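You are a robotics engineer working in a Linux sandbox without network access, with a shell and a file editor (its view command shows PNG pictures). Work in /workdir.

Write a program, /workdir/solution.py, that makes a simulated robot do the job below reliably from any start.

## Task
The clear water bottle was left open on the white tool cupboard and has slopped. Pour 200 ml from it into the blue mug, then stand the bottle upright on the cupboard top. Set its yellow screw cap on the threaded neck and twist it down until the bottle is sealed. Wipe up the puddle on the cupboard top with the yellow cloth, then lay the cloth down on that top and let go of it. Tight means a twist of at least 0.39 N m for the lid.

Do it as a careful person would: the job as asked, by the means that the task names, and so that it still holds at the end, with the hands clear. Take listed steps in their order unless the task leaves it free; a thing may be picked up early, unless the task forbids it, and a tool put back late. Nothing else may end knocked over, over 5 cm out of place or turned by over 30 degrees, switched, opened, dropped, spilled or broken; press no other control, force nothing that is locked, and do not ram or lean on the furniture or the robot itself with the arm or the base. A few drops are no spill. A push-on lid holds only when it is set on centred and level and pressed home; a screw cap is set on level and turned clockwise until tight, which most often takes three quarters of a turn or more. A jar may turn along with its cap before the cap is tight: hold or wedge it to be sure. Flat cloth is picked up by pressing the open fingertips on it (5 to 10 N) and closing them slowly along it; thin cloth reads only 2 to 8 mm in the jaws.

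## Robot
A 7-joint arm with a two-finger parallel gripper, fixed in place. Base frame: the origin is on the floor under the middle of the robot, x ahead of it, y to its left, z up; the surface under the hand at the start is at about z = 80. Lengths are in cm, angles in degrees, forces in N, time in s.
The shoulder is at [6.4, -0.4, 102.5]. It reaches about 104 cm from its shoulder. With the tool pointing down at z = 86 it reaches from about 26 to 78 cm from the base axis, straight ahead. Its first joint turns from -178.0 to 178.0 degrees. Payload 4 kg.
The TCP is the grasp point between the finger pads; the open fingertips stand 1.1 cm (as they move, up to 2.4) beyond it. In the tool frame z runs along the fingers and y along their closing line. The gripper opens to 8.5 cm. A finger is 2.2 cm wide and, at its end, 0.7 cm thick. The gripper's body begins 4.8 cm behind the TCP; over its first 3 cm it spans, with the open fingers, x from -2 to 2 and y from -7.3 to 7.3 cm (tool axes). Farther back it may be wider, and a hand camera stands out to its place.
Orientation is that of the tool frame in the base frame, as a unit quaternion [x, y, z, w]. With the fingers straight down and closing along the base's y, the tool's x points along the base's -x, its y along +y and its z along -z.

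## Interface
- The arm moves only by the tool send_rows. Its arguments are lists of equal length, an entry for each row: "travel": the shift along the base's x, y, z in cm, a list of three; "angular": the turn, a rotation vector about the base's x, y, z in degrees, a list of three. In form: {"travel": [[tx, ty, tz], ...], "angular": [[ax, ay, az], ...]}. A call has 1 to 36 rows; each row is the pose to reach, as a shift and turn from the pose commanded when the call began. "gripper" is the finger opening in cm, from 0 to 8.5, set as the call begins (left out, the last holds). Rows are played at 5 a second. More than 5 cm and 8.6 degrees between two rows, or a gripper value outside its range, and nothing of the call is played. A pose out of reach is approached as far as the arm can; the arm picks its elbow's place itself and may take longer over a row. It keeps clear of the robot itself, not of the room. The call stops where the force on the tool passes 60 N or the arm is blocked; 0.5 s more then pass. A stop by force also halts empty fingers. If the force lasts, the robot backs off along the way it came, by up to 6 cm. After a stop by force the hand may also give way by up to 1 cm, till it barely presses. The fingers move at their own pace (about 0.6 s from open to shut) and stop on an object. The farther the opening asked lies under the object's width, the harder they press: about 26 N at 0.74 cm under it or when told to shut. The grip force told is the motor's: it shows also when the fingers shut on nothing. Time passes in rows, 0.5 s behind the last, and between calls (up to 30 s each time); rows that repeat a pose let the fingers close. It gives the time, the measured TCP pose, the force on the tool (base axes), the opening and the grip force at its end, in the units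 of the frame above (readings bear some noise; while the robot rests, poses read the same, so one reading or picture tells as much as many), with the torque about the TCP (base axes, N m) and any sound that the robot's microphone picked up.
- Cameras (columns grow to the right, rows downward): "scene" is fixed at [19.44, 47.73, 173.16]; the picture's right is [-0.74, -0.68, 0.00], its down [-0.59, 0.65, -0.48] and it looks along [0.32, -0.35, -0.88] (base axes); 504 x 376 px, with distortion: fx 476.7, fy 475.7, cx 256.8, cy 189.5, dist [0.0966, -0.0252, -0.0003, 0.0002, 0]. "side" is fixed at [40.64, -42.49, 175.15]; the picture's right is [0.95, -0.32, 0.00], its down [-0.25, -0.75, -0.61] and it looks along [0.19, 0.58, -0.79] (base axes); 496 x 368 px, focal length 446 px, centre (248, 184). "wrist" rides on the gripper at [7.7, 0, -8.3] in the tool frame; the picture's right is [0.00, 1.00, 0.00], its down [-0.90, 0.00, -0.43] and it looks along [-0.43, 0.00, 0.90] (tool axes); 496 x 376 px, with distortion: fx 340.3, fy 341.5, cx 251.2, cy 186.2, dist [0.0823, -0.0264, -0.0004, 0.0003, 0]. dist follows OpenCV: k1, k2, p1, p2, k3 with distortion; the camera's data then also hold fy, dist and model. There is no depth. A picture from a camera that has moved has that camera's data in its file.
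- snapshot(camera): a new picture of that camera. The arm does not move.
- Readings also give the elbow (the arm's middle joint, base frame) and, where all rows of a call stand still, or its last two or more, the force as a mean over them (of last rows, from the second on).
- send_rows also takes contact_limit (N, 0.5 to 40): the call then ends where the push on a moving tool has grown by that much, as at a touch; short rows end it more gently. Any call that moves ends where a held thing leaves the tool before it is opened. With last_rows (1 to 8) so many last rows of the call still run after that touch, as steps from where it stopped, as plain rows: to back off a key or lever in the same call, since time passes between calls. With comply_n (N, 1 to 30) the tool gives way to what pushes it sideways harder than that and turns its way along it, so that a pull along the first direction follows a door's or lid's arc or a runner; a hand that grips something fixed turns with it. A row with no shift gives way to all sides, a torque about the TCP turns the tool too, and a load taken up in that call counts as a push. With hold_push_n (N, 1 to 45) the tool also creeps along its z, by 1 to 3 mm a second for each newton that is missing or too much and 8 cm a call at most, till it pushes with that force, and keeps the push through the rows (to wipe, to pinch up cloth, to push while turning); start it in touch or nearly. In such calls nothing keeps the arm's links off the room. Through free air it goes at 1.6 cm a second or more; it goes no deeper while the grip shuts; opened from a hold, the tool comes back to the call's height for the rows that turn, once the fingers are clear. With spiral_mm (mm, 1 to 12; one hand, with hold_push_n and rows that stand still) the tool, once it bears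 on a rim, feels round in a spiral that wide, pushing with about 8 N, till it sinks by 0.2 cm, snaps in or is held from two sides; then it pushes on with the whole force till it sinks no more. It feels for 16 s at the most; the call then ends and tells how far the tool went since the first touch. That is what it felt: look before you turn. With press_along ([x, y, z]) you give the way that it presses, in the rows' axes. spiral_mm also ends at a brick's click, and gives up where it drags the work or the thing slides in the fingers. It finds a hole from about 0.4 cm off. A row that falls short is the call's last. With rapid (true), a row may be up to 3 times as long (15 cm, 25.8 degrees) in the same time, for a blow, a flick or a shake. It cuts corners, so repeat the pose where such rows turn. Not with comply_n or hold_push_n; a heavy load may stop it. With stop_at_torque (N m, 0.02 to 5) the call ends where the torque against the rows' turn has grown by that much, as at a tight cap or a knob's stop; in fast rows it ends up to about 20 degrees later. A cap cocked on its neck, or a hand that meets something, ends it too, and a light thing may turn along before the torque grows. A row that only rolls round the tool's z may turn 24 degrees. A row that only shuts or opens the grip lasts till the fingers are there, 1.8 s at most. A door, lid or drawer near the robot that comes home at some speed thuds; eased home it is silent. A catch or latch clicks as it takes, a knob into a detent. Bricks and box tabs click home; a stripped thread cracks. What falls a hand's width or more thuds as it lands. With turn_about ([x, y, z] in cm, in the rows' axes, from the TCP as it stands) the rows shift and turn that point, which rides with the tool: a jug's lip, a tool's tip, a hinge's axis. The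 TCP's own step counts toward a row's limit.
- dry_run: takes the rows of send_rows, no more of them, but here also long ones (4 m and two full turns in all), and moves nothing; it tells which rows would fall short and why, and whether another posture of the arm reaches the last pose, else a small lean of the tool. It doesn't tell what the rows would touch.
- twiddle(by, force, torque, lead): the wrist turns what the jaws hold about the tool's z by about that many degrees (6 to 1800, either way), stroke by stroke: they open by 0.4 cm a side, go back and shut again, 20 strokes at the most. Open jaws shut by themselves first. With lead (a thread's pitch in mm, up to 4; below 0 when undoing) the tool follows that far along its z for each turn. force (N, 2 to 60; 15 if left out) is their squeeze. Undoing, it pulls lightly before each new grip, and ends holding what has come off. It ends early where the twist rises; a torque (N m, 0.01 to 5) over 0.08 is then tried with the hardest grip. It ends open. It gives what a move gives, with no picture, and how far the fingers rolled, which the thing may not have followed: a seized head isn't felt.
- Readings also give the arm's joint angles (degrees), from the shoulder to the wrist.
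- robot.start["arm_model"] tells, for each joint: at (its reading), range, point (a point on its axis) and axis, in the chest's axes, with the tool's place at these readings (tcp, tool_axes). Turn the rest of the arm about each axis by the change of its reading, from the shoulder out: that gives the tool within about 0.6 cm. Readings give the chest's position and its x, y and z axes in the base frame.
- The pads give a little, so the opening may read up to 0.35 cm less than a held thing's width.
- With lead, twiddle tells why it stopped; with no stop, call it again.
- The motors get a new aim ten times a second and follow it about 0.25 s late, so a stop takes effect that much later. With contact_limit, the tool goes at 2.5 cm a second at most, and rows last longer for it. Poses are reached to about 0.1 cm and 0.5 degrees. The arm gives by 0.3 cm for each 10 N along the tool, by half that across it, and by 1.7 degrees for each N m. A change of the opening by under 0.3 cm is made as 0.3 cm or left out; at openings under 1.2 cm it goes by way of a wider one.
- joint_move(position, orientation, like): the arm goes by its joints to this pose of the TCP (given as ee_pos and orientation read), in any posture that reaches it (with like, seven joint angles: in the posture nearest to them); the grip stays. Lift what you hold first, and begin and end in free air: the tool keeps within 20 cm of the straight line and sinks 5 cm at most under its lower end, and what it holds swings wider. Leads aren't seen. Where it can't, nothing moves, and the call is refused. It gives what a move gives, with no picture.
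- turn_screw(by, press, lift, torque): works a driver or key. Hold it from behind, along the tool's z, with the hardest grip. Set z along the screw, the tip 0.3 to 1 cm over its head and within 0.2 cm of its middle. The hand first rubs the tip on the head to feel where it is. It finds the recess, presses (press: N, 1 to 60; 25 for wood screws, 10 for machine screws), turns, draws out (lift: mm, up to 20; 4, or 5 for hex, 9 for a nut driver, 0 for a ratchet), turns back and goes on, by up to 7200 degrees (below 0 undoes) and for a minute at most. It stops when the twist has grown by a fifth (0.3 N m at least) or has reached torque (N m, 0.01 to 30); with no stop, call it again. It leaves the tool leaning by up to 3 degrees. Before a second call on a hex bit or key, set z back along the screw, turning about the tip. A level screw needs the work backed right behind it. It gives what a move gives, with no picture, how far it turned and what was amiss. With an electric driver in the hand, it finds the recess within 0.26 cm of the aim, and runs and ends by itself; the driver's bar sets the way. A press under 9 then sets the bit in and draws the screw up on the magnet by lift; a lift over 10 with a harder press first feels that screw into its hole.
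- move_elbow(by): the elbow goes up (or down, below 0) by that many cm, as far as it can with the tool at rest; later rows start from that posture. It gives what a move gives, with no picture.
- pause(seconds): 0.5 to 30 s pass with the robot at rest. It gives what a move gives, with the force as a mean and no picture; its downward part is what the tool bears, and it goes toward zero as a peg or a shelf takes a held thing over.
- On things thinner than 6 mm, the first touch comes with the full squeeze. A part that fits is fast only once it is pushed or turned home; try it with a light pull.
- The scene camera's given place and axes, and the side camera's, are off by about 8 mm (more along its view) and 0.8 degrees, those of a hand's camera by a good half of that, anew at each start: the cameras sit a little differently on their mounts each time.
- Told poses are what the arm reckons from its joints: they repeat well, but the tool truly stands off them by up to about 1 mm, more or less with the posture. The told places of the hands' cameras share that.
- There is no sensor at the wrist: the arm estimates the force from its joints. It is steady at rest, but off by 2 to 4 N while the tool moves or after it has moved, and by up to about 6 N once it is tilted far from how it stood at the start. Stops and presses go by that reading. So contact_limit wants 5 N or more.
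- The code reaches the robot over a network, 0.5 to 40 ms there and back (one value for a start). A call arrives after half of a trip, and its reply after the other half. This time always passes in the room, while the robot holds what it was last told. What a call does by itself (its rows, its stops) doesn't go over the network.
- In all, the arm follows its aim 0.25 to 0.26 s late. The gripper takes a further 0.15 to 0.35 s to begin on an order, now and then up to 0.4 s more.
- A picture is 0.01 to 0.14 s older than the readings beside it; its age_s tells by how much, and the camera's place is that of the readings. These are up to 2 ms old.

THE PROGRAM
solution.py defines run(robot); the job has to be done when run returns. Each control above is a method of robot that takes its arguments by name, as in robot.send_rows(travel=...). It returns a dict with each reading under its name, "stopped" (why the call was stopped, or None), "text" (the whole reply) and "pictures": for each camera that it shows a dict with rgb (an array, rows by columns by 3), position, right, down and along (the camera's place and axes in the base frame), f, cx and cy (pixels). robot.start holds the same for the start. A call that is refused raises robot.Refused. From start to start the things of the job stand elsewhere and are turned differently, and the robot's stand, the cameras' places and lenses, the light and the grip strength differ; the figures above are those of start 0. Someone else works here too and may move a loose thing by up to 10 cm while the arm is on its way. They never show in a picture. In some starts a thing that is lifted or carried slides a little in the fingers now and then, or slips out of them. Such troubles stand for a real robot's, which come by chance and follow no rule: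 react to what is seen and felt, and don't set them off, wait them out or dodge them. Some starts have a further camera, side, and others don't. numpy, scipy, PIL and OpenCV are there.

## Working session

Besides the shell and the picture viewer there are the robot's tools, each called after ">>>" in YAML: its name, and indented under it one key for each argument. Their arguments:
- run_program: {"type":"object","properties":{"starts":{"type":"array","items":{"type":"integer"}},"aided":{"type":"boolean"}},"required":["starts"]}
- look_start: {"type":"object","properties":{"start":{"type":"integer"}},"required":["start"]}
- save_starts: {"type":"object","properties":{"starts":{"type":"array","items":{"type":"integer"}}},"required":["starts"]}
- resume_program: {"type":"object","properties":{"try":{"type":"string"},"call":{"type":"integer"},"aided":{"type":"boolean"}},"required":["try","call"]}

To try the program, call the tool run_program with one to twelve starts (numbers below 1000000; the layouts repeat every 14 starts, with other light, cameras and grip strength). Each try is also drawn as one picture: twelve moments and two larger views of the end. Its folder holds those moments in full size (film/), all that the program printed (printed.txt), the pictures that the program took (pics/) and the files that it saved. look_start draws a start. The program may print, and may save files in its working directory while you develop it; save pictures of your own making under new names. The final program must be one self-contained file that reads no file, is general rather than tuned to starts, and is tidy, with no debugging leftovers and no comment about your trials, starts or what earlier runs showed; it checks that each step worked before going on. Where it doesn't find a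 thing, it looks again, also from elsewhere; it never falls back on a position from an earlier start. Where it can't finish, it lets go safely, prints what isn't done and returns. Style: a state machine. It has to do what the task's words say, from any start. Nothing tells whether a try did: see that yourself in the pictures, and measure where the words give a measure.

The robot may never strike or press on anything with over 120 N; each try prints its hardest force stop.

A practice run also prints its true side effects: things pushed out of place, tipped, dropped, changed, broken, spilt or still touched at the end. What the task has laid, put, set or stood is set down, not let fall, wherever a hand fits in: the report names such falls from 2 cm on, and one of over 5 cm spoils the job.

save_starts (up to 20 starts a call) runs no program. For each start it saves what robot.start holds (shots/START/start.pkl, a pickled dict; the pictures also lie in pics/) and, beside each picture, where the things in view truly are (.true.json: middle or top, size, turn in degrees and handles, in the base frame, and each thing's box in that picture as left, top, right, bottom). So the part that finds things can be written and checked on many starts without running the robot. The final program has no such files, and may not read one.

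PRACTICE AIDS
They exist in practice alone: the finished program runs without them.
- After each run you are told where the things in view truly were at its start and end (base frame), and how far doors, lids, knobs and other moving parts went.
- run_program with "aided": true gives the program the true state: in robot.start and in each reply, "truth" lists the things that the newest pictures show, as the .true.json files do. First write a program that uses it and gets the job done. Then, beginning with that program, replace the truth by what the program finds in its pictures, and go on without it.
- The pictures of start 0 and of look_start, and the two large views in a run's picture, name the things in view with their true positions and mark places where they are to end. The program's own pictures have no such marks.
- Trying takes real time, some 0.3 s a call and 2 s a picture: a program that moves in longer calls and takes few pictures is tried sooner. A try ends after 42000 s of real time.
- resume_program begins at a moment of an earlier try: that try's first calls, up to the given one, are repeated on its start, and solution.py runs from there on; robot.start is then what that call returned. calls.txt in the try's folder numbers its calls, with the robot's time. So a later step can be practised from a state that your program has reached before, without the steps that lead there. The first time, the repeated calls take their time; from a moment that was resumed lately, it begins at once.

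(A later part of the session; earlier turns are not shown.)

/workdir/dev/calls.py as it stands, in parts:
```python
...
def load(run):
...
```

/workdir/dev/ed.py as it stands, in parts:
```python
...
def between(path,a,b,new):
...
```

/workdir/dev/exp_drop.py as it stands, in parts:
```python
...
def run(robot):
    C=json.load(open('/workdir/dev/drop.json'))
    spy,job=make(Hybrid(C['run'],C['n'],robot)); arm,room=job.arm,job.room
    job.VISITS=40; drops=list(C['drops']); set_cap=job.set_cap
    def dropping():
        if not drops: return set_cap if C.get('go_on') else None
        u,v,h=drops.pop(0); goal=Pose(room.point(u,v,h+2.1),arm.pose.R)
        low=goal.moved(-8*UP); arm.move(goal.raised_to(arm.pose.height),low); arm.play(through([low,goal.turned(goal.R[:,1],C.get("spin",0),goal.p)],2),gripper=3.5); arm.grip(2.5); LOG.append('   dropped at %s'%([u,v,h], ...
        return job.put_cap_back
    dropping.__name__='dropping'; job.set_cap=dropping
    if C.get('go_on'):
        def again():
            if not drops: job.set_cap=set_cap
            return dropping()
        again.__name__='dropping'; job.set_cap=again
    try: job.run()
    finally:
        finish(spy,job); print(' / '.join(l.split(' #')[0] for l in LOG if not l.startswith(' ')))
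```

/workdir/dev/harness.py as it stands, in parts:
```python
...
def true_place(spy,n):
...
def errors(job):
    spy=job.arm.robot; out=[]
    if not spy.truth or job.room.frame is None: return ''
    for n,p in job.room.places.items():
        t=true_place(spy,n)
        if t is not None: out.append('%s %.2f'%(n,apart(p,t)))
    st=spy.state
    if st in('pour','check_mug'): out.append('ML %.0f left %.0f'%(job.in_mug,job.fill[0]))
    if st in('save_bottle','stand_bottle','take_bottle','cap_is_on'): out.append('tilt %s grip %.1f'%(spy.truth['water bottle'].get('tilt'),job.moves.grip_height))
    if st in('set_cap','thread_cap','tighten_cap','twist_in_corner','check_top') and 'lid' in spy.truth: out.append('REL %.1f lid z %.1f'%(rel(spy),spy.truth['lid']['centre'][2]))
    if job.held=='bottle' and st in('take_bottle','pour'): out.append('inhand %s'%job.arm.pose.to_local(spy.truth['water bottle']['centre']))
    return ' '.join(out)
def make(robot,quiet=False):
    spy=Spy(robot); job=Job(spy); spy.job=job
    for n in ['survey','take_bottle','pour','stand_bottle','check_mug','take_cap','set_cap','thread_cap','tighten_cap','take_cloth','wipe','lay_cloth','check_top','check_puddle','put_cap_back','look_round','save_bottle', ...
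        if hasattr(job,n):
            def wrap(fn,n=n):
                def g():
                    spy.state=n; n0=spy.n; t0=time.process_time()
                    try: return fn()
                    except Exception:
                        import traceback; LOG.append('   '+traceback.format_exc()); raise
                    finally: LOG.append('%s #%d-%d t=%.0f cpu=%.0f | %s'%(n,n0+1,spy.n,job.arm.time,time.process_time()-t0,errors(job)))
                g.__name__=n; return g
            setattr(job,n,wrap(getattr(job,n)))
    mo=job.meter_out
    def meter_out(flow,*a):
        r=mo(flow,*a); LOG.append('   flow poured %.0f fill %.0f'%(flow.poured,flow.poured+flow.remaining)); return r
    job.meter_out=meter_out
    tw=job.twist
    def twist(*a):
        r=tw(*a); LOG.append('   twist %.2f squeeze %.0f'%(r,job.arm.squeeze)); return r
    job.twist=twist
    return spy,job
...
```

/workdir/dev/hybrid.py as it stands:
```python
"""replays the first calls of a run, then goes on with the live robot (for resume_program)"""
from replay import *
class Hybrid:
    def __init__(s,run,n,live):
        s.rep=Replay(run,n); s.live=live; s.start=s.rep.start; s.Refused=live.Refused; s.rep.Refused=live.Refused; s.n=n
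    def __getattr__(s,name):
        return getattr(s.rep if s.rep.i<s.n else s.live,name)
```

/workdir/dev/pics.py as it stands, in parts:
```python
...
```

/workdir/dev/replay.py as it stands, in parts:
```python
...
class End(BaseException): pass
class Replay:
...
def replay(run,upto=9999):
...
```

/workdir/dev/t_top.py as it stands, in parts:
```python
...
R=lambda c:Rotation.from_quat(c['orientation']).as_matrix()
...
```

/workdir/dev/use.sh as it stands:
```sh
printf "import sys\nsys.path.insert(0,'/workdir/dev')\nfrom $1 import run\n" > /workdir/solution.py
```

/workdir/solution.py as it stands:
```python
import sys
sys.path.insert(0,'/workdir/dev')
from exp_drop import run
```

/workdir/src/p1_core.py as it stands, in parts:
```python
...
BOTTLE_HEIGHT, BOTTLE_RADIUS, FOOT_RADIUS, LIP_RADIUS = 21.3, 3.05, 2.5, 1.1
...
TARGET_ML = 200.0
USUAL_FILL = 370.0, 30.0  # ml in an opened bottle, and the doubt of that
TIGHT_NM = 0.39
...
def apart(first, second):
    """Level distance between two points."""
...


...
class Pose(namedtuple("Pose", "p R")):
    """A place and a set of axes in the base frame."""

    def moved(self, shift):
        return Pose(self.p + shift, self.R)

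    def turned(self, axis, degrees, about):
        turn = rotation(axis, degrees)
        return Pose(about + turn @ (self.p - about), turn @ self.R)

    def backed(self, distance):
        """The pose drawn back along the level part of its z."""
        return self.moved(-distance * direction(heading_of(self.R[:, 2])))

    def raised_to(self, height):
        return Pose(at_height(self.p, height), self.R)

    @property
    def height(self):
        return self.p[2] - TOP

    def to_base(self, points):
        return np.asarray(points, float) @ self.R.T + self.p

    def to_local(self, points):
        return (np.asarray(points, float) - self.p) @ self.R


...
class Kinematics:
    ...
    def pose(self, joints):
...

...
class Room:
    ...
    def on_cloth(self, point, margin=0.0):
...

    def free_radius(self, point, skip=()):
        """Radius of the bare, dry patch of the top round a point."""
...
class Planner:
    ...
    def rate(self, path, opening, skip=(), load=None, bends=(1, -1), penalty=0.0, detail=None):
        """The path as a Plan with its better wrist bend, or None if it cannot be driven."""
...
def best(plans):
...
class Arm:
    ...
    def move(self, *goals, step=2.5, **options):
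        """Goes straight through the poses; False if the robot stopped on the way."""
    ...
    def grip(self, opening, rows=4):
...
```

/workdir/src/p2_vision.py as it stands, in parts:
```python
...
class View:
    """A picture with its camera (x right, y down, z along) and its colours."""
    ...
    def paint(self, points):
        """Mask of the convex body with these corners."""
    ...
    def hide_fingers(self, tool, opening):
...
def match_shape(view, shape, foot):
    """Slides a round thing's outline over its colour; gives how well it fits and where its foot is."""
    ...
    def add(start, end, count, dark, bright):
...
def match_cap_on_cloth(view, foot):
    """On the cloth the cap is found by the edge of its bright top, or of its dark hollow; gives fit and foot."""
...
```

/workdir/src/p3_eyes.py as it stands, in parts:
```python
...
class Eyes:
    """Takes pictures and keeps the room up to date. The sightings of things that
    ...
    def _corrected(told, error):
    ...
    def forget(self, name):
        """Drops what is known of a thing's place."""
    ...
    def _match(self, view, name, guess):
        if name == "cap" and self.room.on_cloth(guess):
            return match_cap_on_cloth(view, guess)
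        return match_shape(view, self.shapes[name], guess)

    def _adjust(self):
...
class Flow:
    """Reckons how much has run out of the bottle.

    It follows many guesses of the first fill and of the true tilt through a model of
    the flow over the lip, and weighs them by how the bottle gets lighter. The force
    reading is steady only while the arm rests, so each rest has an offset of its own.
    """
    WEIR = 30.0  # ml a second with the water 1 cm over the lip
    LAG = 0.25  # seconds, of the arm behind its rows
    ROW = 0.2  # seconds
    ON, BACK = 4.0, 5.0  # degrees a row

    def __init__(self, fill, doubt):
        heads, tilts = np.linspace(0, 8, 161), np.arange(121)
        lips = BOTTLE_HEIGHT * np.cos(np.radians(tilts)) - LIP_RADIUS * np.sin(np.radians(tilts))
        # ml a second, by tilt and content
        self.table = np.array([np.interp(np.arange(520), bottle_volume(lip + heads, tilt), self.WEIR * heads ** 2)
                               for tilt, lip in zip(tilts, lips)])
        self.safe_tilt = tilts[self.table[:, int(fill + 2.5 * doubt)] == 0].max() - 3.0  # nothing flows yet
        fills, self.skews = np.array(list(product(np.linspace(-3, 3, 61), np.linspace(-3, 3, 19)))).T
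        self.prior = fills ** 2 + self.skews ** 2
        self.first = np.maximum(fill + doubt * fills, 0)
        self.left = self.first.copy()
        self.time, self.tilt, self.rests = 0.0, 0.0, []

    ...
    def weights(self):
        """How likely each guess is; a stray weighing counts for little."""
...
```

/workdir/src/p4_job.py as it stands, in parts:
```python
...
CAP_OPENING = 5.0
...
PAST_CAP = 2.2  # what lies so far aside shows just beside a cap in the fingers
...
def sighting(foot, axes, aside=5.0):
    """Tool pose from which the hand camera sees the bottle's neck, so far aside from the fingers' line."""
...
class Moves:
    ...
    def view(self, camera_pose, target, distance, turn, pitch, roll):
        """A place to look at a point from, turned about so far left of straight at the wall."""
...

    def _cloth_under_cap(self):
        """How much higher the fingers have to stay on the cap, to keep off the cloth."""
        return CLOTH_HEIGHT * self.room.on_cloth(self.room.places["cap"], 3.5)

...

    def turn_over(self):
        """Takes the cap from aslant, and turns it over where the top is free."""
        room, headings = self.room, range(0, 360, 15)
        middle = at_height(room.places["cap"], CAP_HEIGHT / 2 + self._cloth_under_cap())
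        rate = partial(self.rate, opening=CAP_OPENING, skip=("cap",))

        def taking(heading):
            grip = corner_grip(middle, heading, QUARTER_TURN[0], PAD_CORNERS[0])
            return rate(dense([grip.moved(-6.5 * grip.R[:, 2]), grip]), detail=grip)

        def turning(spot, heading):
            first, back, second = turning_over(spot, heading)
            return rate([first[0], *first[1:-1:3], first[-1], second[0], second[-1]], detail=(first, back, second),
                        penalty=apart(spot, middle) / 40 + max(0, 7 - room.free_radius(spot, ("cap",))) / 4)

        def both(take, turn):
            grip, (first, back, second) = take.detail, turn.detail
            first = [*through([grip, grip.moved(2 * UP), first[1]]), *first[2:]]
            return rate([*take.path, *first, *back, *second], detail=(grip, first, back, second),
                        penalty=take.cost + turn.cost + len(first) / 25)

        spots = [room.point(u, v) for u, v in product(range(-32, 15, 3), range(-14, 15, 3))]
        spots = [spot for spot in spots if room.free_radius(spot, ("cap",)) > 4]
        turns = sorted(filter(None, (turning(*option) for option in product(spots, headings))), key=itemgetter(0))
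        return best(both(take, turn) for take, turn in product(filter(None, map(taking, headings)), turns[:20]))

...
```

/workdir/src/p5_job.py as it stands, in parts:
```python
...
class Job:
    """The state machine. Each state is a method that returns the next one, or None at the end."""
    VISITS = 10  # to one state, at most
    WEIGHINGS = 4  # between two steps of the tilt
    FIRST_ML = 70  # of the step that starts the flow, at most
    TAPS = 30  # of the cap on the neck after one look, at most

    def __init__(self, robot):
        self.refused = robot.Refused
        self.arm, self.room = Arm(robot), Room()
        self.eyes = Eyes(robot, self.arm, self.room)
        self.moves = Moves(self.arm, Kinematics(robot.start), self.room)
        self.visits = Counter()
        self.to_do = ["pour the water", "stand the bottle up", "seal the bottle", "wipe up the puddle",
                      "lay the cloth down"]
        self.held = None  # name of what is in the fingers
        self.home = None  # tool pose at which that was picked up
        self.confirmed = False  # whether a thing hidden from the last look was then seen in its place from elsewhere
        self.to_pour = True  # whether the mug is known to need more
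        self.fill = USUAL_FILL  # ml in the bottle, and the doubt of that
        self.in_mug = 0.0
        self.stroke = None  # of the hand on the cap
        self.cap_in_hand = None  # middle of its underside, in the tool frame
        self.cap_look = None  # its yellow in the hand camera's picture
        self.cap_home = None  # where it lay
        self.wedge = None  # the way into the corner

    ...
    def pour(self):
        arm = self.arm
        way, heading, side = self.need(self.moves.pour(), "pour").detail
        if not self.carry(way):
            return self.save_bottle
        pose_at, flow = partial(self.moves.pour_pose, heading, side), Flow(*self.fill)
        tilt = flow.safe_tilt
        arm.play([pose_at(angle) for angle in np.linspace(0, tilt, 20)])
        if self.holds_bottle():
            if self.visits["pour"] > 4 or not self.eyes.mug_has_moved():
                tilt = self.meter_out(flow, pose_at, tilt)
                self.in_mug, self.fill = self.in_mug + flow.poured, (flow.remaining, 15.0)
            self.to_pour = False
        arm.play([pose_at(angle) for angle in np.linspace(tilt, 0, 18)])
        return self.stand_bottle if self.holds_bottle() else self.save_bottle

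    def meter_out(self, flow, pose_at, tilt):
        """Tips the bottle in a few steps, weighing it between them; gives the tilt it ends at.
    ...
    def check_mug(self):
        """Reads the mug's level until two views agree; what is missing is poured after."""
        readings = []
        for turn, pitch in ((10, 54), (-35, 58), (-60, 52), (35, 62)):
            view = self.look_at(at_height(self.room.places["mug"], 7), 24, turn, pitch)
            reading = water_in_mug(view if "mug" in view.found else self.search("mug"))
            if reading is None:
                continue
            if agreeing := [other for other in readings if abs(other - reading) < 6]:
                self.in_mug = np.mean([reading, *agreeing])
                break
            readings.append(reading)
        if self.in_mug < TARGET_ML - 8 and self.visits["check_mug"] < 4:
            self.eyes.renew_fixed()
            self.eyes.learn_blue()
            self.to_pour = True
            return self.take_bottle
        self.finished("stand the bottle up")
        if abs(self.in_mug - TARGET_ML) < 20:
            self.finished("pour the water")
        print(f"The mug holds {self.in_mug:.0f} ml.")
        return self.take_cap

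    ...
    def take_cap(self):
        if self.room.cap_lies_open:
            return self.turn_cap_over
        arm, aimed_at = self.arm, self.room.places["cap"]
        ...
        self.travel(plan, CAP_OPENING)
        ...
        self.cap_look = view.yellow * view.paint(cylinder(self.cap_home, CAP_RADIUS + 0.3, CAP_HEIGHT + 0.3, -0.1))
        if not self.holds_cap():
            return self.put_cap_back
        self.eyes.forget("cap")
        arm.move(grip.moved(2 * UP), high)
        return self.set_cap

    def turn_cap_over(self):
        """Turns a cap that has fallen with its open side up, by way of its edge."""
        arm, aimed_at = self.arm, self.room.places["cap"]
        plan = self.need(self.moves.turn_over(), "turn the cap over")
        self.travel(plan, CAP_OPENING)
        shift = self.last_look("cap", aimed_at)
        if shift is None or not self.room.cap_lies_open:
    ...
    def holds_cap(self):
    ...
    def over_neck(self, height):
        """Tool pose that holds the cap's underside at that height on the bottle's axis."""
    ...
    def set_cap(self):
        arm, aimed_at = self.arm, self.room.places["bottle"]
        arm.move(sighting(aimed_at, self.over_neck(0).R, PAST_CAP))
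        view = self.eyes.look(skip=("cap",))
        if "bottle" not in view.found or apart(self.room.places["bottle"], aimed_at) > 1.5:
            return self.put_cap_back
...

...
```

```bash
cd /workdir; python3 - <<'E'
import sys; sys.path.insert(0,'dev'); from ed import *
sub('src/p5_job.py','''        if not self.holds_cap():
            return self.put_cap_back
        self.eyes.forget("cap")
        arm.move(grip.moved(2 * UP), high)
        return self.set_cap
''','''        if not self.holds_cap():
            return self.tip_cap_over if arm.width < 2 * CAP_RADIUS else self.look_for_cap
        self.eyes.forget("cap")
        arm.move(grip.moved(2 * UP), high)
        return self.set_cap

    def tip_cap_over(self):
        """The fingers have closed on nothing: the cap may stand on its edge between them."""
        if plan := self.moves.brush():
            self.arm.move(*plan.path, step=0.5, contact_limit=8)
        return self.look_for_cap
''')
sub('src/p4_job.py','''    def turn_over(self):''','''    def brush(self):
        """A short stroke towards the freer side, with the fingertips higher than a lying cap."""
        def plan(side):
            start = self.arm.pose.moved(2 * UP)
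            end = start.moved(3 * side * start.R[:, 1])
            return self.rate([start, end], self.arm.width, ("cap",), bends=(self.arm.bend,),
                             penalty=-self.room.free_radius(end.p, ("cap",)) / 10)

        return best(map(plan, (1, -1)))

    def turn_over(self):''')
sub('dev/harness.py',"'turn_cap_over',","'turn_cap_over','tip_cap_over',")
sub('dev/exp_drop.py',"low=goal.moved(-8*UP)","low=goal.moved(-min(8,h-4)*UP)")
E
cat > dev/t_x.py <<'E'
import sys; sys.path[:0]=['/workdir/dev','/workdir/src']
from hybrid import *
E
cat dev/t_top.py; cat dev/t_meter.py; sed -n 126,136p runs/058_start1034/calls.txt
```

```text
import sys,pickle,glob,re,os; sys.path[:0]=['/workdir/dev','/workdir/src']
from p5_job import *; from calls import load
R=lambda c:Rotation.from_quat(c['orientation']).as_matrix()
def pours(run):
    """per pour: list of (time, tilt at end, force or None, commanded tilts), and ml before/after"""
    cs=load(run)['calls']; log=open(f'/workdir/runs/{run}/log.txt').read().splitlines()
    out=[]; before=0; pend=None
    for l in log:
        m=re.match(r'(\w+) #(\d+)-(\d+)',l)
        if not m: continue
        a,b=int(m[2]),int(m[3])
        if m[1]=='pour':
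            g=[c for c in cs[:a] if c['args'].get('gripper')==5.3][-1]; up=R(g).T@UP
            T=lambda R_:float(np.degrees(np.arccos(np.clip((R_@up)[2],-1,1))))
            seq=[c for c in cs[a-2:b] if c['call'] in('send_rows','pause')]; rec=[]
            for p,c in zip(seq,seq[1:]):
                if c['call']=='pause': rec.append((c['time'],T(R(c)),c['mean force'][2],None))
                else: rec.append((c['time'],T(R(c)),None,[T(R(p))]+[T(Rotation.from_rotvec(v,degrees=True).as_matrix()@R(p)) for v in c['args']['angular']],c['force'][2]))
            if any(r[2] is not None for r in rec): pend=(rec,float(re.search(r'ML (\d+)',l)[1])-before)
        if m[1]=='check_mug' and pend:
            ml=float(re.search(r'ML (\d+)',l)[1]); out.append((pend[0],before,ml,pend[1])); before=ml; pend=None
    return out
if __name__=='__main__':
  D={}
  for f in sorted(glob.glob('/workdir/runs/*/log.txt')):
    run=f.split('/')[-2]
    if int(run[:3])<42 or not os.path.exists(f.replace('log.txt','calls.pkl')): continue
    try: P=pours(run)
    except Exception as e: print(run,e); continue
    D[run]=P
    for rec,b,a,est in P:
        s=''; t0=None; f0=None
        for r in rec:
            if r[2] is None:
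                if r[1]>55: s+=' |%.1f'%r[1]; f0=None
            else:
                if f0 is None: f0=r[2]; s+='(%.1f)'%r[1]
                else: s+=' %.0f'%((r[2]-f0)/.00981)
        print(run[4:],'%d->%d true %d est %d:'%(b,a,a-b,est),s)
  pickle.dump(D,open('/tmp/pours.pkl','wb'))
import sys; sys.path[:0]=['/workdir/dev','/workdir/src']
import p5_job as J; from p5_job import *
rng=np.random.default_rng(1); heads=np.linspace(0,8,161)
HELD=np.array([bottle_volume(BOTTLE_HEIGHT*np.cos(np.radians(t))-1.1*np.sin(np.radians(t))+heads,t) for t in range(121)])
class FakeArm:
    width=5.7
    def __init__(s,fill):
        K,n=30*rng.uniform(.8,1.2),rng.uniform(1.8,2.5); sc=rng.normal(1,.02)
        s.tab=np.array([np.interp(np.arange(500),sc*h,K*heads**n) for h in HELD]); s.left=s.fill=fill; s.time=0; s.n=0; s.off=0; s.flowing=0; s.peak=0
    def set(s,t): s.tilt=t; s.pose=Pose(np.zeros(3),rotation([1,0,0],t))
    def run(s,sec,f):
        n=int(sec/.05)+1
        for m in (np.arange(n)+.5)*sec/n:
            q=map_coordinates(s.tab,[[f(m)+s.skew],[s.left]],order=1,mode='nearest')[0]; s.left-=q*sec/n; s.flowing+=(q>.5)*sec/n; s.peak=max(s.peak,q)
        s.time+=sec
    def play(s,poses):
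        T=[s.tilt]+[np.degrees(np.arccos(p.R[2,2])) for p in poses]; T[-1]+=rng.normal(0,.2); s.n+=1; s.skew+=rng.normal(0,.2)
        s.run(rng.uniform(.02,.15),lambda m:s.tilt); s.run(len(poses)*.2+.5,lambda m:np.interp(m,.25+.2*np.arange(len(T)),T)); s.set(T[-1]); s.off=rng.normal(0,1); s.jump=rng.normal(0,.3)*(rng.random()<.06)
    def rest(s):
        s.n+=1; s.run(.55,lambda m:s.tilt); s.force=[0,0,s.off+s.jump-s.left*.00981+rng.normal(0,.013)]; s.jump=0; s.run(.5,lambda m:s.tilt)
class O: pass
for O.WEIGHINGS,O.FIRST_ML in eval(sys.argv[1]):
    E=[];E2=[]
    for i in range(60):
        j=O(); j.arm=a=FakeArm(rng.uniform(325,415)); j.in_mug=0; fill=USUAL_FILL
        for k in range(3):
            fl=Flow(*fill); a.skew=rng.normal(0,.7); a.set(fl.safe_tilt); a.n=a.flowing=0
            Job.meter_out(j,fl,lambda t:Pose(np.zeros(3),rotation([1,0,0],t)),fl.safe_tilt); j.in_mug=a.fill-a.left; fill=fl.remaining,15
            (E2 if k else E).append((j.in_mug,a.n,a.flowing))
            if j.in_mug>193: break
    for e in (E,E2): e=np.array(e); print(O.WEIGHINGS,O.FIRST_ML,len(e),'mean',e.mean(0).round(1),'sd',e.std(0).round(1),'range',e[:,0].min().round(),e[:,0].max().round())
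126 199.3 s snapshot
127 202.0 s joint_move
128 202.0 s snapshot
129 205.1 s joint_move
130 206.6 s send_rows
131 206.6 s snapshot
132 208.4 s send_rows
133 210.2 s send_rows
134 210.2 s snapshot
135 211.9 s send_rows
136 212.8 s send_rows
```

```bash
cd /workdir; echo '{"run":"058_start1034","n":128,"spin":15,"drops":[[-17,-6,22],[-24,-8,20],[-22,-6,14]],"go_on":true}' > dev/drop.json; sed -i 's/job.VISITS=40/job.VISITS=16/' dev/exp_drop.py; sh dev/use.sh exp_drop
```

```text
(no output)
```

>>> resume_program:
  try: "058_start1034"
  call: 128
  aided: true

```text
start 1034: the program ran to its end; ended at 798 s after 259 calls; force stops 0; side effects: water bottle/cap was dropped, not set down; cleaning cloth was laid on the spill, not wiped over it; picture: runs/059_start1034/film.png
truly, at the start (base frame, cm): water bottle middle [66.9, 33.7, 90.6], turned -79.0 degrees; mug middle [51.1, 48.4, 84.7], turned 36.0 degrees; tool cupboard top top [68.3, 14.6, 80.0], turned -45.0 degrees; microfibre cloth middle [46.0, 26.5, 80.3], its own corners [[62.4, 26.3, 80.5], [46.9, 42.5, 80.3], [30.5, 26.9, 80.4], [46.0, 10.7, 80.3]], 100% lying open
truly, at the end (base frame, cm): water bottle middle [62.6, 33.1, 90.6], turned 16.0 degrees; mug middle [51.1, 48.4, 84.7], turned 36.0 degrees; tool cupboard top top [68.3, 14.6, 80.0], turned -45.0 degrees; microfibre cloth middle [46.0, 26.5, 80.3], its own corners [[62.4, 26.3, 80.5], [46.9, 42.5, 80.3], [30.5, 26.9, 80.4], [46.0, 10.7, 80.3]], 100% lying open; lid middle [59.2, 12.5, 80.6], turned -16.0 degrees; top left parts cabinet drawer middle [76.1, 21.7, 103.4], slid to 0.0 (shut 0.0, open 12.5); middle left parts cabinet drawer middle [76.1, 21.7, 93.7], slid to 0.0 (shut 0.0, open 12.5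); top second parts cabinet drawer middle [82.9, 14.8, 103.4], slid to 0.0 (shut 0.0, open 12.5); middle second parts cabinet drawer middle [82.9, 14.8, 93.7], slid to 0.0 (shut 0.0, open 12.5); bottom left parts cabinet drawer middle [76.1, 21.7, 84.0], slid to 0.0 (shut 0.0, open 12.5); masking tape middle [76.4, -8.5, 81.2], turned 135.0 degrees
truly, parts that move: top left parts cabinet drawer slides from 0 (shut) to 125 (open) mm: 0 at the start, 0 to 0 on the way, 0 at the end; middle left parts cabinet drawer slides from 0 (shut) to 125 (open) mm: 0 at the start, 0 to 0 on the way, 0 at the end; top second parts cabinet drawer slides from 0 (shut) to 125 (open) mm: 0 at the start, 0 to 0 on the way, 0 at the end; middle second parts cabinet drawer slides from 0 (shut) to 125 (open) mm: 0 at the start, 0 to 0 on the way, 0 at the end; bottom left parts cabinet drawer slides from 0 (shut) to 125 (open) mm: 0 at the start, 0 to 0 on the way, 0 at the end; top third parts cabinet drawer slides from 0 (shut) to 125 (open) mm: 0 at the start, 0 to 0 on the way, 0 at the end; bottom second parts cabinet drawer slides from 0 (shut) to 125 (open) mm: 0 at the start, 0 to 0 on the way, 0 at the end; middle third parts cabinet drawer slides from 0 (shut) to 125 (open) mm: 0 at the start, 0 to 0 on the way, 0 at the end
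The mug holds 212 ml.
Stopped: the step 'take_cap' keeps failing.
Not done: seal the bottle, wipe up the puddle, lay the cloth down.
survey / take_bottle / save_bottle / take_bottle / pour / stand_bottle / check_mug / take_bottle / pour / stand_bottle / check_mug / take_cap / put_cap_back / look_for_cap / take_cap / take_cap / turn_cap_over / look_for_cap / take_cap / put_cap_back / look_for_cap / take_cap / turn_cap_over / look_for_cap / take_cap / put_cap_back / look_for_cap / take_cap / turn_cap_over / look_for_cap / take_cap / set_cap / put_cap_back / look_for_cap / take_cap / set_cap / put_cap_back / look_for_cap / take_cap / turn_cap_over / look_for_cap / take_cap / set_cap / put_cap_back / look_for_cap / take_cap / set_cap / put_cap_back / look_for_cap / take_cap / turn_cap_over / look_for_cap / take_cap / set_cap / put_cap_back / look_for_cap / take_cap / set_cap / put_cap_back / look_for_cap / take_cap / turn_cap_over / look_for_cap
```

```bash
cd /workdir; sed -n 15,70p runs/059_start1034/log.txt | cut -c1-130 | sed 's/mug 0...//; s/tape 0...//; s/bottle 0...//'; python3 - <<'E'
import pickle
D=pickle.load(open('/workdir/runs/059_start1034/calls.pkl','rb'))
last=None
for c in D['calls'][127:290]:
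    t=c['truth']['lid']; k=(t['centre'],t['tilt'])
    if k!=last and c['call']=='snapshot': print(c['n'],c['state'],*k,end=' | ')
    if c['call']=='snapshot': last=k
E
```

```text
   dropped at [-17, -6, 22]
put_cap_back #120-119 t=189 cpu=0 |   
look_for_cap #120-128 t=202 cpu=1 |    cap 0.46
take_cap #129-134 t=221 cpu=1 |    cap 0.16
take_cap #135-134 t=221 cpu=0 |    cap 0.16
turn_cap_over #135-146 t=256 cpu=2 |    cap 12.75
look_for_cap #147-152 t=266 cpu=0 |    cap 0.11
take_cap #153-159 t=277 cpu=0 |   
   dropped at [-24, -8, 20]
put_cap_back #163-162 t=283 cpu=0 |   
look_for_cap #163-167 t=290 cpu=0 |    cap 0.16
take_cap #168-167 t=290 cpu=0 |    cap 0.16
turn_cap_over #168-180 t=329 cpu=2 |    cap 22.67
look_for_cap #181-186 t=338 cpu=0 |    cap 0.11
   ! 193 send_rows stopped in row 11: the held thing left the tool; the commanded pose is now the measured one None
take_cap #187-193 t=349 cpu=0 |   
   dropped at [-22, -6, 14]
put_cap_back #197-196 t=356 cpu=0 |   
look_for_cap #197-205 t=369 cpu=1 |    cap 3.91
take_cap #206-205 t=369 cpu=0 |    cap 3.91
turn_cap_over #206-218 t=411 cpu=2 |    cap 5.27
look_for_cap #219-223 t=419 cpu=0 |    cap 0.19
take_cap #224-230 t=433 cpu=0 |   
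set_cap #231-232 t=435 cpu=0 |    REL 128.3 lid z 106.0
put_cap_back #233-237 t=461 cpu=0 |   
look_for_cap #238-242 t=467 cpu=0 |    cap 0.14
take_cap #243-249 t=478 cpu=0 |   
set_cap #250-251 t=480 cpu=0 |    REL 128.1 lid z 106.0
   ! 255 send_rows stopped in row 34: the held thing left the tool; the commanded pose is now the measured one None
put_cap_back #252-256 t=506 cpu=0 |   
look_for_cap #257-261 t=512 cpu=0 |    cap 0.22
take_cap #262-261 t=512 cpu=0 |    cap 0.22
turn_cap_over #262-272 t=544 cpu=2 |    cap 4.82
look_for_cap #273-277 t=552 cpu=0 |    cap 0.08
take_cap #278-284 t=562 cpu=0 |   
set_cap #285-286 t=564 cpu=0 |    REL 99.9 lid z 106.0
   ! 289 send_rows stopped in row 4: the held thing left the tool; the commanded pose is now the measured one None
put_cap_back #287-293 t=591 cpu=0 |   
look_for_cap #294-298 t=598 cpu=0 |    cap 0.11
take_cap #299-305 t=609 cpu=0 |   
set_cap #306-307 t=611 cpu=0 |    REL 127.2 lid z 106.0
   ! 312 send_rows stopped in row 18: the held thing left the tool; the commanded pose is now the measured one None
put_cap_back #308-314 t=637 cpu=0 |   
look_for_cap #315-319 t=644 cpu=0 |    cap 0.22
take_cap #320-319 t=644 cpu=0 |    cap 0.22
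turn_cap_over #320-330 t=675 cpu=2 |    cap 2.55
look_for_cap #331-335 t=683 cpu=0 |    cap 0.12
take_cap #336-342 t=694 cpu=0 |   
set_cap #343-344 t=696 cpu=0 |    REL 44.9 lid z 106.0
put_cap_back #345-349 t=721 cpu=0 |   
look_for_cap #350-354 t=729 cpu=0 |    cap 0.14
   ! 361 send_rows stopped in row 9: the held thing left the tool; the commanded pose is now the measured one None
take_cap #355-361 t=739 cpu=0 |   
set_cap #362-363 t=741 cpu=0 |    REL 30.5 lid z 80.6
put_cap_back #364-363 t=741 cpu=0 |   
look_for_cap #364-370 t=754 cpu=1 |    cap 0.13
128 look_for_cap [61.9, 5.3, 81.6] 90 | 131 take_cap [59.3, 25.1, 81.2] 179 | 152 look_for_cap [59.2, 12.5, 80.6] 0 | 158 take_cap [59.2, 12.5, 80.7] 0 | 167 look_for_cap [48.0, 32.1, 81.2] 180 | 186 look_for_cap [59.2, 12.5, 80.6] 0 | 192 take_cap [59.1, 12.5, 80.7] 0 | 201 look_for_cap [49.3, 13.2, 82.6] 72 | 223 look_for_cap [57.1, 10.3, 80.6] 0 | 229 take_cap [57.0, 10.3, 80.7] 0 | 232 set_cap [62.0, 29.7, 106.0] 0 | 242 look_for_cap [57.1, 10.2, 80.6] 0 | 248 take_cap [57.0, 10.2, 80.7] 0 | 251 set_cap [62.2, 29.8, 106.0] 0 | 261 look_for_cap [56.7, 16.5, 80.7] 178 | 277 look_for_cap [59.2, 12.5, 80.6] 0 | 283 take_cap [59.1, 12.5, 80.7] 0 | 286 set_cap [62.0, 29.8, 106.0] 1 | 
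```

```bash
cd /workdir; cat > dev/t_x.py <<'E'
import sys; sys.path[:0]=['/workdir/dev','/workdir/src']
import exp_drop
from hybrid import *
class Live:
    class Refused(Exception): pass
    def __getattr__(s,n): raise End(n)
import json
C=json.load(open('dev/drop.json'))
exp_drop.Hybrid=lambda run,n,live: Replay('059_start1034',365)
exp_drop.finish=lambda *a:None
old=Job.cap_sits_well
def f(self,view):
    r=old(self,view); print('sits',self.arm.robot.n,self.arm.width,(view.yellow*self.cap_look).sum()/(self.cap_look**2).sum(),r); return r
Job.cap_sits_well=f
ol=Eyes.look
def look(self,skip=()):
    b=self.room.places.get('bottle'); v=ol(self,skip)
    if skip: print('look',self.robot.n,list(v.found),b,self.room.places.get('bottle'),match_shape(v,SHAPES['bottle'],b)[0])
    return v
Eyes.look=look
try: exp_drop.run(None)
except End as e: print('end')
E
python3 dev/t_x.py 2>&1 | cut -c1-200; cd dev; python3 pics.py 059_start1034 a 0.8 3 229 232 251 286 307 344
```

```text
The mug holds 212 ml.
look 232 [] [62.59 33.25 80.  ] [62.59 33.25 80.  ] 0.22813526
look 251 [] [62.58 33.24 80.  ] [62.58 33.24 80.  ] 0.21489589
look 286 [] [62.58 33.23 80.  ] [62.58 33.23 80.  ] -0.030991212
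look 307 [] [62.58 33.23 80.  ] [62.58 33.23 80.  ] 0.21649961
look 344 [] [62.58 33.23 80.  ] [62.58 33.23 80.  ] -0.032503713
look 363 [] [62.57 33.22 80.  ] [62.57 33.22 80.  ] 0.23104766
survey / take_bottle / save_bottle / take_bottle / pour / stand_bottle / check_mug / take_bottle / pour / stand_bottle / check_mug / take_cap / put_cap_back / look_for_cap / take_cap / take_cap / turn
end
```

View /workdir/view/a.png

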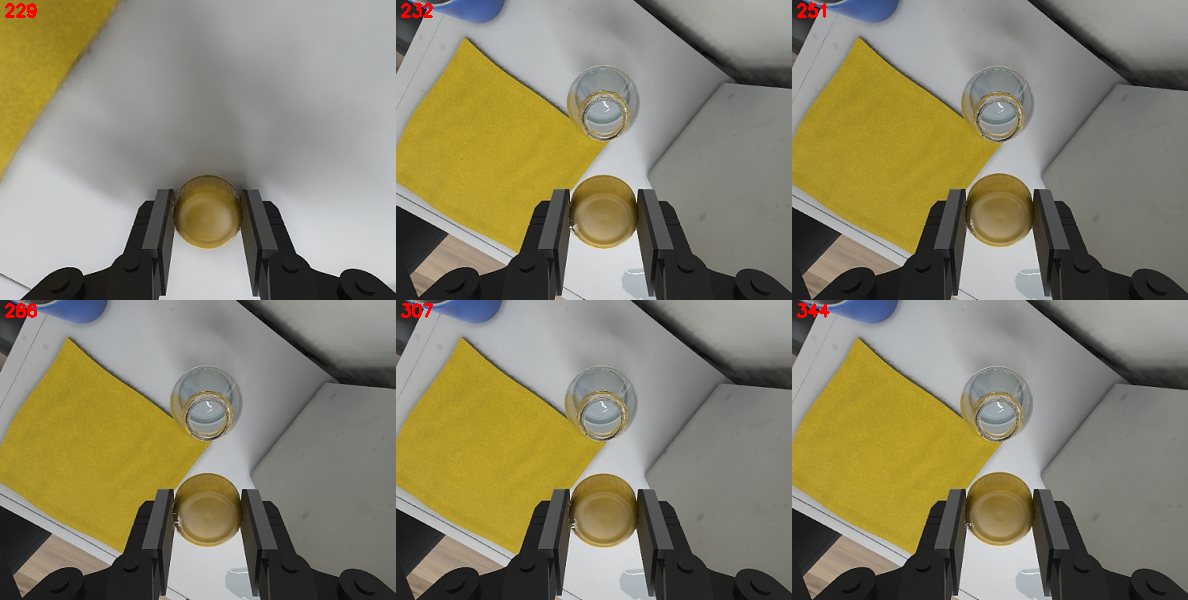

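```bash
cd /workdir; cp -r src src_bak6; python3 - <<'E'
import sys; sys.path.insert(0,'dev'); from ed import *
between('src/p2_vision.py','def match_shape(view, shape, foot):','    for reach in (0.8, 0.25, 0.1):','''def match_shape(view, shape, foot, telling=1.0):
    """Slides a round thing's outline over its colour; gives how well it fits and where its foot is.

    Only the telling part of the picture counts, as yellow does not show against the cloth."""
    middle = (shape.low + shape.high) / 2
    colour = getattr(view, shape.colour) * view.clear * telling
''')
E
sed -n '/^def match_shape/,/^def peak/p' src/p2_vision.py; cat dev/ed.py; python3 - <<'E'
import pickle
D=pickle.load(open('/workdir/runs/059_start1034/calls.pkl','rb'))
print(D['calls'][231]['truth']['microfibre cloth'])
E
```

```text
def match_shape(view, shape, foot, telling=1.0):
    """Slides a round thing's outline over its colour; gives how well it fits and where its foot is.

    Only the telling part of the picture counts, as yellow does not show against the cloth."""
    middle = (shape.low + shape.high) / 2
    colour = getattr(view, shape.colour) * view.clear * telling
    for reach in (0.8, 0.25, 0.1):
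        anchor = view.project(at_height(foot, middle))
        size = view.lens[0, 0] * shape.radius / np.linalg.norm(at_height(foot, middle) - view.camera.p)
        ends = cylinder(foot, shape.radius, shape.high, shape.low)
        body = view.paint(ends)
        if not 3 < size < 150 or body.sum() < 20:
            return 0.0, foot
        coloured = body * (1 - view.paint(circle(at_height(foot, shape.high), shape.mouth)) * (shape.mouth > 0))
        width = 2 * int(max(2, size / 4)) + 1
        around = cv2.dilate(body, cv2.getStructuringElement(cv2.MORPH_ELLIPSE, (width, width))) - coloured
        x, y, w, h = cv2.boundingRect(np.uint8(coloured + around > 0))
        pad = int(max(3, reach * size))
        window = np.pad(colour, pad)[y:y + h + 2 * pad, x:x + w + 2 * pad]
        fits = cv2.matchTemplate(cv2.GaussianBlur(window, (0, 0), 1.2),
                                 (coloured - around)[y:y + h, x:x + w], cv2.TM_CCORR)
        foot = at_height(view.on_level(anchor + peak(fits) - pad, middle)[0], 0)
    pixels = view.project(ends)
    whole = (pixels > 1).all() and (pixels < np.array(colour.shape[::-1]) - 2).all()
    if not whole or (coloured * view.clear).sum() < 0.93 * coloured.sum():
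        return 0.0, foot
    return (colour * coloured).sum() / coloured.sum() - 1.5 * (colour * around).sum() / around.sum(), foot


def peak(scores):
def sub(path,old,new,count=1):
    path='/workdir/'+path; s=open(path).read(); assert old in s,(path,old[:60]); open(path,'w').write(s.replace(old,new,count))
def between(path,a,b,new):
    path='/workdir/'+path; s=open(path).read(); i=s.index(a); j=s.index(b,i) if b else len(s); open(path,'w').write(s[:i]+new+s[j:])
{'name': 'microfibre cloth', 'centre': [46.0, 26.5, 80.3], 'corners': [[46.0, 10.7, 80.3], [62.4, 26.3, 80.5], [46.9, 42.5, 80.3], [30.5, 26.9, 80.4]], 'top_z': 80.5, 'own_corners': [[62.4, 26.3, 80.5], [46.9, 42.5, 80.3], [30.5, 26.9, 80.4], [46.0, 10.7, 80.3]], 'lies_open': 1.0}
```

```bash
cd /workdir; python3 - <<'E'
import sys; sys.path.insert(0,'dev'); from ed import *
sub('src/p2_vision.py','''    if not whole or (coloured * view.clear).sum() < 0.93 * coloured.sum():
        return 0.0, foot
    return (colour * coloured).sum() / coloured.sum() - 1.5 * (colour * around).sum() / around.sum(), foot
''','''    if not whole or np.average(view.clear, weights=coloured) < 0.93 or (telling * body).sum() < 0.6 * body.sum():
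        return 0.0, foot
    inside, outside = ((colour * part).sum() / max((telling * part).sum(), 1.0) for part in (coloured, around))
    return inside - 1.5 * outside, foot
''')
sub('src/p3_eyes.py','''        return match_shape(view, self.shapes[name], guess)
''','''        tellings = [1.0]
        if name == "bottle":
            tellings.append(1 - cv2.dilate(view.paint(self.room.outlines["cloth"]), np.ones((9, 9))))
        return max((match_shape(view, self.shapes[name], guess, each) for each in tellings), key=itemgetter(0))
''')
sub('src/p5_job.py','''        arm.move(sighting(aimed_at, self.over_neck(0).R, PAST_CAP))
        view = self.eyes.look(skip=("cap",))
''','''        for pose in self.moves.neck_views(self.over_neck(0).R):
            arm.move(pose)
            view = self.eyes.look(skip=("cap",))
            if "bottle" in view.found or not self.holds_cap():
                break
''')
sub('src/p4_job.py','''    def _cloth_under_cap(self):''','''    def neck_views(self, axes):
        """Poses to see the neck from with the cap in hand: the one planned for, then others beside it."""
        first = sighting(self.room.places["bottle"], axes, PAST_CAP)
        others = [first.moved(axes @ shift) for shift in ((0, 4, -1), (-3, 0, -1), (0, -4, -1))]
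        return [first, *(pose for pose in others if self.rate([first, pose], CAP_OPENING, ("bottle",), bends=(1,)))]

    def _cloth_under_cap(self):''')
sub('src/p5_job.py','VISITS = 10 ','VISITS = 15 ')
E
cat > dev/t_ring3.py <<'E'
import sys,glob; sys.path[:0]=['/workdir/dev','/workdir/src']
from replay import *
import p3_eyes
from multiprocessing import Pool
def one(run):
    out=[]
    def _match(self,view,name,guess):
        if name=='cap' and self.room.on_cloth(guess): return match_cap_on_cloth(view,guess)
        a=match_shape(view,self.shapes[name],guess)
        if name=='bottle':
            b=match_shape(view,self.shapes[name],guess,1-cv2.dilate(view.paint(self.room.outlines['cloth']),np.ones((9,9))))
            t=true_place(self.robot,'bottle'); L=self.shapes[name].least
            if t is not None and max(a[0],b[0])>L*.8: out.append((run,self.robot.n,self.robot.state,L,a[0],apart(a[1],t),b[0],apart(b[1],t)))
        return a
    Eyes._match=_match
    try: job,e=replay(run)
    except Exception as x: print(run,x); return out
    print(run,job.arm.robot.n,flush=True)
    return out
runs=[r.split('/')[-2] for r in sorted(glob.glob('/workdir/runs/05[0-4]*/calls.pkl'))]
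with Pool(4) as p: O=sum(p.map(one,runs,1),[])
pickle.dump(O,open('/tmp/ring3.pkl','wb'))
E
nproc; OMP_NUM_THREADS=1 timeout 550 python3 dev/t_ring3.py 2>&1 | grep -v "^The\|^Not\|^Stop" | tr '\n' ' '; python3 - <<'E'
import pickle,numpy as np
O=pickle.load(open('/tmp/ring3.pkl','rb')); print(len(O))
print('set_cap fits',sorted(set(round(float(o[4]),2) for o in O if o[2]=='set_cap')))
seen=set()
for o in O:
    if o[6]>o[4]+0.02 and o[6]>o[3] and o[:2] not in seen: seen.add(o[:2]); print(o[0][:3],o[0][9:],o[1],o[2],np.round(o[3:],2))
E
```

```text
2
050_start5 84 051_start5 84 052_start44 242 052_start43 200 052_start49 182 052_start50 203 052_start55 246 052_start52 178 054_start1034 238 195
set_cap fits [0.35, 0.41, 0.43, 0.44, 0.48, 0.49]
052 43 132 thread_cap [0.45 0.49 0.12 0.87 0.12]
052 49 118 thread_cap [0.45 0.48 0.22 0.86 0.15]
052 49 147 thread_cap [0.45 0.73 0.04 0.76 0.05]
052 52 116 thread_cap [0.45 0.66 0.15 0.9  0.15]
052 52 170 twist_in_corner [0.45 0.81 0.14 0.89 0.11]
052 55 177 thread_cap [0.45 0.51 0.17 0.84 0.26]
054 1034 138 thread_cap [0.45 0.51 0.11 0.86 0.21]
```

```bash
cd /workdir; cat > dev/t_x2.py <<'E'
import sys; sys.path[:0]=['/workdir/dev','/workdir/src']
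from replay import *
job,_=replay('059_start1034',116); eyes,room=job.eyes,job.room
D=pickle.load(open('/workdir/runs/059_start1034/calls.pkl','rb'))
for n in (232,251,286,307,344,363):
    c=D['calls'][n-1]; v=View(c['pic']); v.camera=eyes._corrected(v.told,eyes.error); p,q,w=c['ee']; v.hide_fingers(Pose(np.array(p),Rotation.from_quat(q).as_matrix()),w)
    print(n,eyes._match(v,'bottle',room.places['bottle']),c['truth']['water bottle']['centre'],room.places['bottle'])
E
python3 dev/t_x2.py; sed -n 230,233p runs/059_start1034/calls.txt;  sed -n 100,104p runs/059_start1034/calls.txt; head -3 runs/059_start1034/calls.txt; tail -1 runs/059_start1034/calls.txt
```

```text
The mug holds 212 ml.
232 (np.float32(0.4462458), array([62.63, 33.3 , 80.  ])) [62.6, 33.1, 90.6] [62.64 33.33 80.  ]
251 (np.float32(0.44163987), array([62.69, 33.23, 80.  ])) [62.6, 33.1, 90.6] [62.64 33.33 80.  ]
286 (np.float32(0.44964585), array([62.59, 33.27, 80.  ])) [62.6, 33.1, 90.6] [62.64 33.33 80.  ]
307 (np.float32(0.44293606), array([62.61, 33.28, 80.  ])) [62.6, 33.1, 90.6] [62.64 33.33 80.  ]
344 (np.float32(0.44233403), array([62.59, 33.27, 80.  ])) [62.6, 33.1, 90.6] [62.64 33.33 80.  ]
363 (np.float32(0.45337623), array([62.59, 33.33, 80.  ])) [62.6, 33.1, 90.6] [62.64 33.33 80.  ]
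230 432.7 s send_rows
231 435.0 s send_rows
232 435.0 s snapshot
233 435.8 s send_rows
100 139.3 s send_rows
101 141.2 s send_rows
102 143.5 s send_rows
103 143.5 s snapshot
104 146.7 s joint_move
1 11.0 s joint_move
2 11.0 s snapshot
3 13.4 s joint_move
387 798.5 s send_rows
```

```bash
cd /workdir; python3 - <<'E'
import sys; sys.path.insert(0,'dev'); from ed import *
sub('src/p3_eyes.py','''    WEIR = 30.0  # ml a second with the water 1 cm over the lip
''','''    CLING = 0.47  # cm that the water stands over the lip before it runs
    WEIR = 49.5  # ml a second with the water 1 cm higher still
''')
sub('src/p3_eyes.py','''        lips = BOTTLE_HEIGHT * np.cos(np.radians(tilts)) - LIP_RADIUS * np.sin(np.radians(tilts))
''','''        lips = BOTTLE_HEIGHT * np.cos(np.radians(tilts)) - LIP_RADIUS * np.sin(np.radians(tilts)) + self.CLING
''')
sub('src/p3_eyes.py','self.WEIR * heads ** 2)','self.WEIR * heads ** 1.5)')
sub('src/p3_eyes.py','''        fills, self.skews = np.array(list(product(np.linspace(-3, 3, 61), np.linspace(-3, 3, 19)))).T
        self.prior = fills ** 2 + self.skews ** 2
        self.first = np.maximum(fill + doubt * fills, 0)
''','''        fills, skews = np.array(list(product(np.linspace(-3, 3, 91), np.linspace(-3, 3, 13)))).T
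        self.prior = fills ** 2 + skews ** 2
        self.first, self.skews = np.maximum(fill + doubt * fills, 0), 0.3 * skews
''')
sub('src/p3_eyes.py','''    @property
    def remaining(self):
        return self.weights @ self.left
''','''    def renewed(self, excess):
        """A fresh reckoning of what is left, given how much more than reckoned has arrived in the mug."""
        self.prior = self.prior + ((self.first - self.left - self.poured - excess) / 2.5) ** 2
        left = self.weights @ self.left
        return Flow(left, np.sqrt(self.weights @ (self.left - left) ** 2 + 3.0 ** 2))
''')
sub('src/p1_core.py','USUAL_FILL = 370.0, 30.0','USUAL_FILL = 365.0, 35.0')
sub('src/p5_job.py','''        self.fill = USUAL_FILL  # ml in the bottle, and the doubt of that
''','''        self.flow = Flow(*USUAL_FILL)
''')
sub('src/p5_job.py','''        pose_at, flow = partial(self.moves.pour_pose, heading, side), Flow(*self.fill)
        tilt = flow.safe_tilt
''','''        pose_at, tilt = partial(self.moves.pour_pose, heading, side), self.flow.safe_tilt
''')
sub('src/p5_job.py','''                tilt = self.meter_out(flow, pose_at, tilt)
                self.in_mug, self.fill = self.in_mug + flow.poured, (flow.remaining, 15.0)
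''','''                tilt = self.meter_out(self.flow, pose_at, tilt)
                self.in_mug += self.flow.poured
''')
sub('src/p5_job.py','''        readings = []
        for turn, pitch in ((10, 54)''','''        reckoned, readings = self.in_mug, []
        for turn, pitch in ((10, 54)''')
sub('src/p5_job.py','''            self.to_pour = True
            return self.take_bottle
''','''            self.to_pour, self.flow = True, self.flow.renewed(self.in_mug - reckoned)
            return self.take_bottle
''')
sub('dev/harness.py',"(job.in_mug,job.fill[0])","(job.in_mug,job.flow.weights@job.flow.left)")
sub('dev/harness.py',"flow.poured+flow.remaining","flow.weights@flow.first")
E
cat dev/t_flow7.py | head -60
```

```text
"""global fit of the flow model to weighings and mug readings, all pours"""
import sys,pickle; sys.path[:0]=['/workdir/dev','/workdir/src']
from p5_job import *
from scipy.optimize import minimize
np.set_printoptions(precision=1,suppress=True,linewidth=200)
D=pickle.load(open('/tmp/pours.pkl','rb')); D={k:v for k,v in D.items() if v and k[:3] not in('050','051')}
def conv(rec):
    out=[]; i=[k for k,r in enumerate(rec) if r[1]>55][0]
    for k in range(i+1,len(rec)):
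        a,c=rec[k-1],rec[k]
        if c[2] is not None: out.append((c[0]-a[0],[c[1]],c[2],c[1]-a[1]))
        else:
            t=np.array(c[3])
            if t[-1]<20: break
            end=rec[k+1][1] if k+1<len(rec) and rec[k+1][2] is not None else c[1]
            out.append((c[0]-a[0],t+np.linspace(0,end-t[-1],len(t)),None,0))
    return out
P={k:[(conv(r),a-b) for r,b,a,e in v] for k,v in D.items()}
heads=np.linspace(0,8,161)
def held(lip=1.1): return np.array([bottle_volume(BOTTLE_HEIGHT*np.cos(np.radians(t))-lip*np.sin(np.radians(t))+heads,t) for t in range(121)])
HELD=held()
FILLS,SKEWS=np.arange(290,460,2.),np.arange(-2.5,2.6,.5)
FILL,SKEW=np.array(list(product(FILLS,SKEWS))).T
def table(p): return np.array([np.interp(np.arange(500),p['sc']*h,np.minimum(p['K']*np.maximum(heads-p['h0'],0)**p['n'],p['top'])) for h in HELD])
def sim(rec,tab,p,start,ml):
    left=start.copy(); rests=[]; lag,mid=p['lag'],p['mid']; state=dict(x=0.,v=0.,t=None,w=0.)
    def drain(left,sec,f):
        n=int(sec/0.08)+1
        for m in (np.arange(n)+.5)*sec/n:
            t=f(m); s=state
            if s['t'] is None: s['t']=t
            s['t']+=(t-s['t'])*(1-np.exp(-sec/n/max(p['tau'],1e-3)))
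            left=left-sec/n*map_coordinates(tab,[s['t']+p['sk']+p['sks']*SKEW,left],order=1,mode='nearest')
        return left
    for dt,T,F,da in rec:
        if F is None:
            end=dt-0.5+lag; n=len(T)-1; left=drain(left,dt,lambda m:np.interp(m,end+.2*np.arange(-n,1),T)); rests.append([])
        else:
            left=drain(left,dt-mid,lambda m:T[0])
            if abs(da)<0.3: rests[-1].append(p['gain']*F/0.00981+left+(p['b1'] if not rests[-1] else 0))
            left=drain(left,mid,lambda m:T[0])
    mis=sum(5*np.log1p(((r-np.median(r,axis=0))/2.6)**2).sum(0) for r in map(np.array,rests) if len(r)>1)
    return mis+SKEW**2,start-left,rests
def lse(m,axis=None): lo=m.min(); return -2*np.log(np.exp((lo-m)/2).sum(axis)+1e-300)+lo
def cost(p,show=0):
    tab=table(p); tot=0; errs=[[],[]]
    for k,v in P.items():
        prior=((FILLS-370)/30)**2; gone=0
        for j,(rec,ml) in enumerate(v):
            mis,Pd,rests=sim(rec,tab,p,FILL-gone,ml); m2=mis+np.repeat(prior,len(SKEWS)); w=np.exp((m2.min()-m2)/2)
            e=np.average(Pd,weights=w); sd=np.sqrt(np.average((Pd-e)**2,weights=w)); errs[j>0].append(ml-e)
            m3=mis+((Pd-ml)/2.2)**2; prior=prior+lse(m3.reshape(len(FILLS),-1),1); gone+=ml
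            if show>1:
                b=(m2+((Pd-ml)/2.2)**2).argmin(); print('  ',k,'true %.0f est %.0f sd %.0f | fill %.0f skew %.1f'%(ml,e,sd,FILL[b],SKEW[b]),[np.round(np.array(r)[:,b]-np.median(np.array(r)[:,b])).astype(int).tolist() for r in rests if len(r)>1])
        tot+=lse(prior)
    if show: print({k:round(float(v),3) for k,v in p.items()},'%.1f'%tot,['%.1f+-%.1f'%(np.mean(e),np.std(e)) for e in errs],flush=True)
    return tot
P0=dict(K=30,n=2,h0=0,top=200,sc=1,lag=.25,mid=.5,gain=1,b1=0,sk=0,sks=1,tau=0.01)
ST=dict(K=4,n=.25,h0=.1,top=20,sc=.04,lag=.08,mid=.12,gain=.05,b1=1,sk=.4,sks=.1,tau=.1)
def fit(free,p0=P0,n=250):
```

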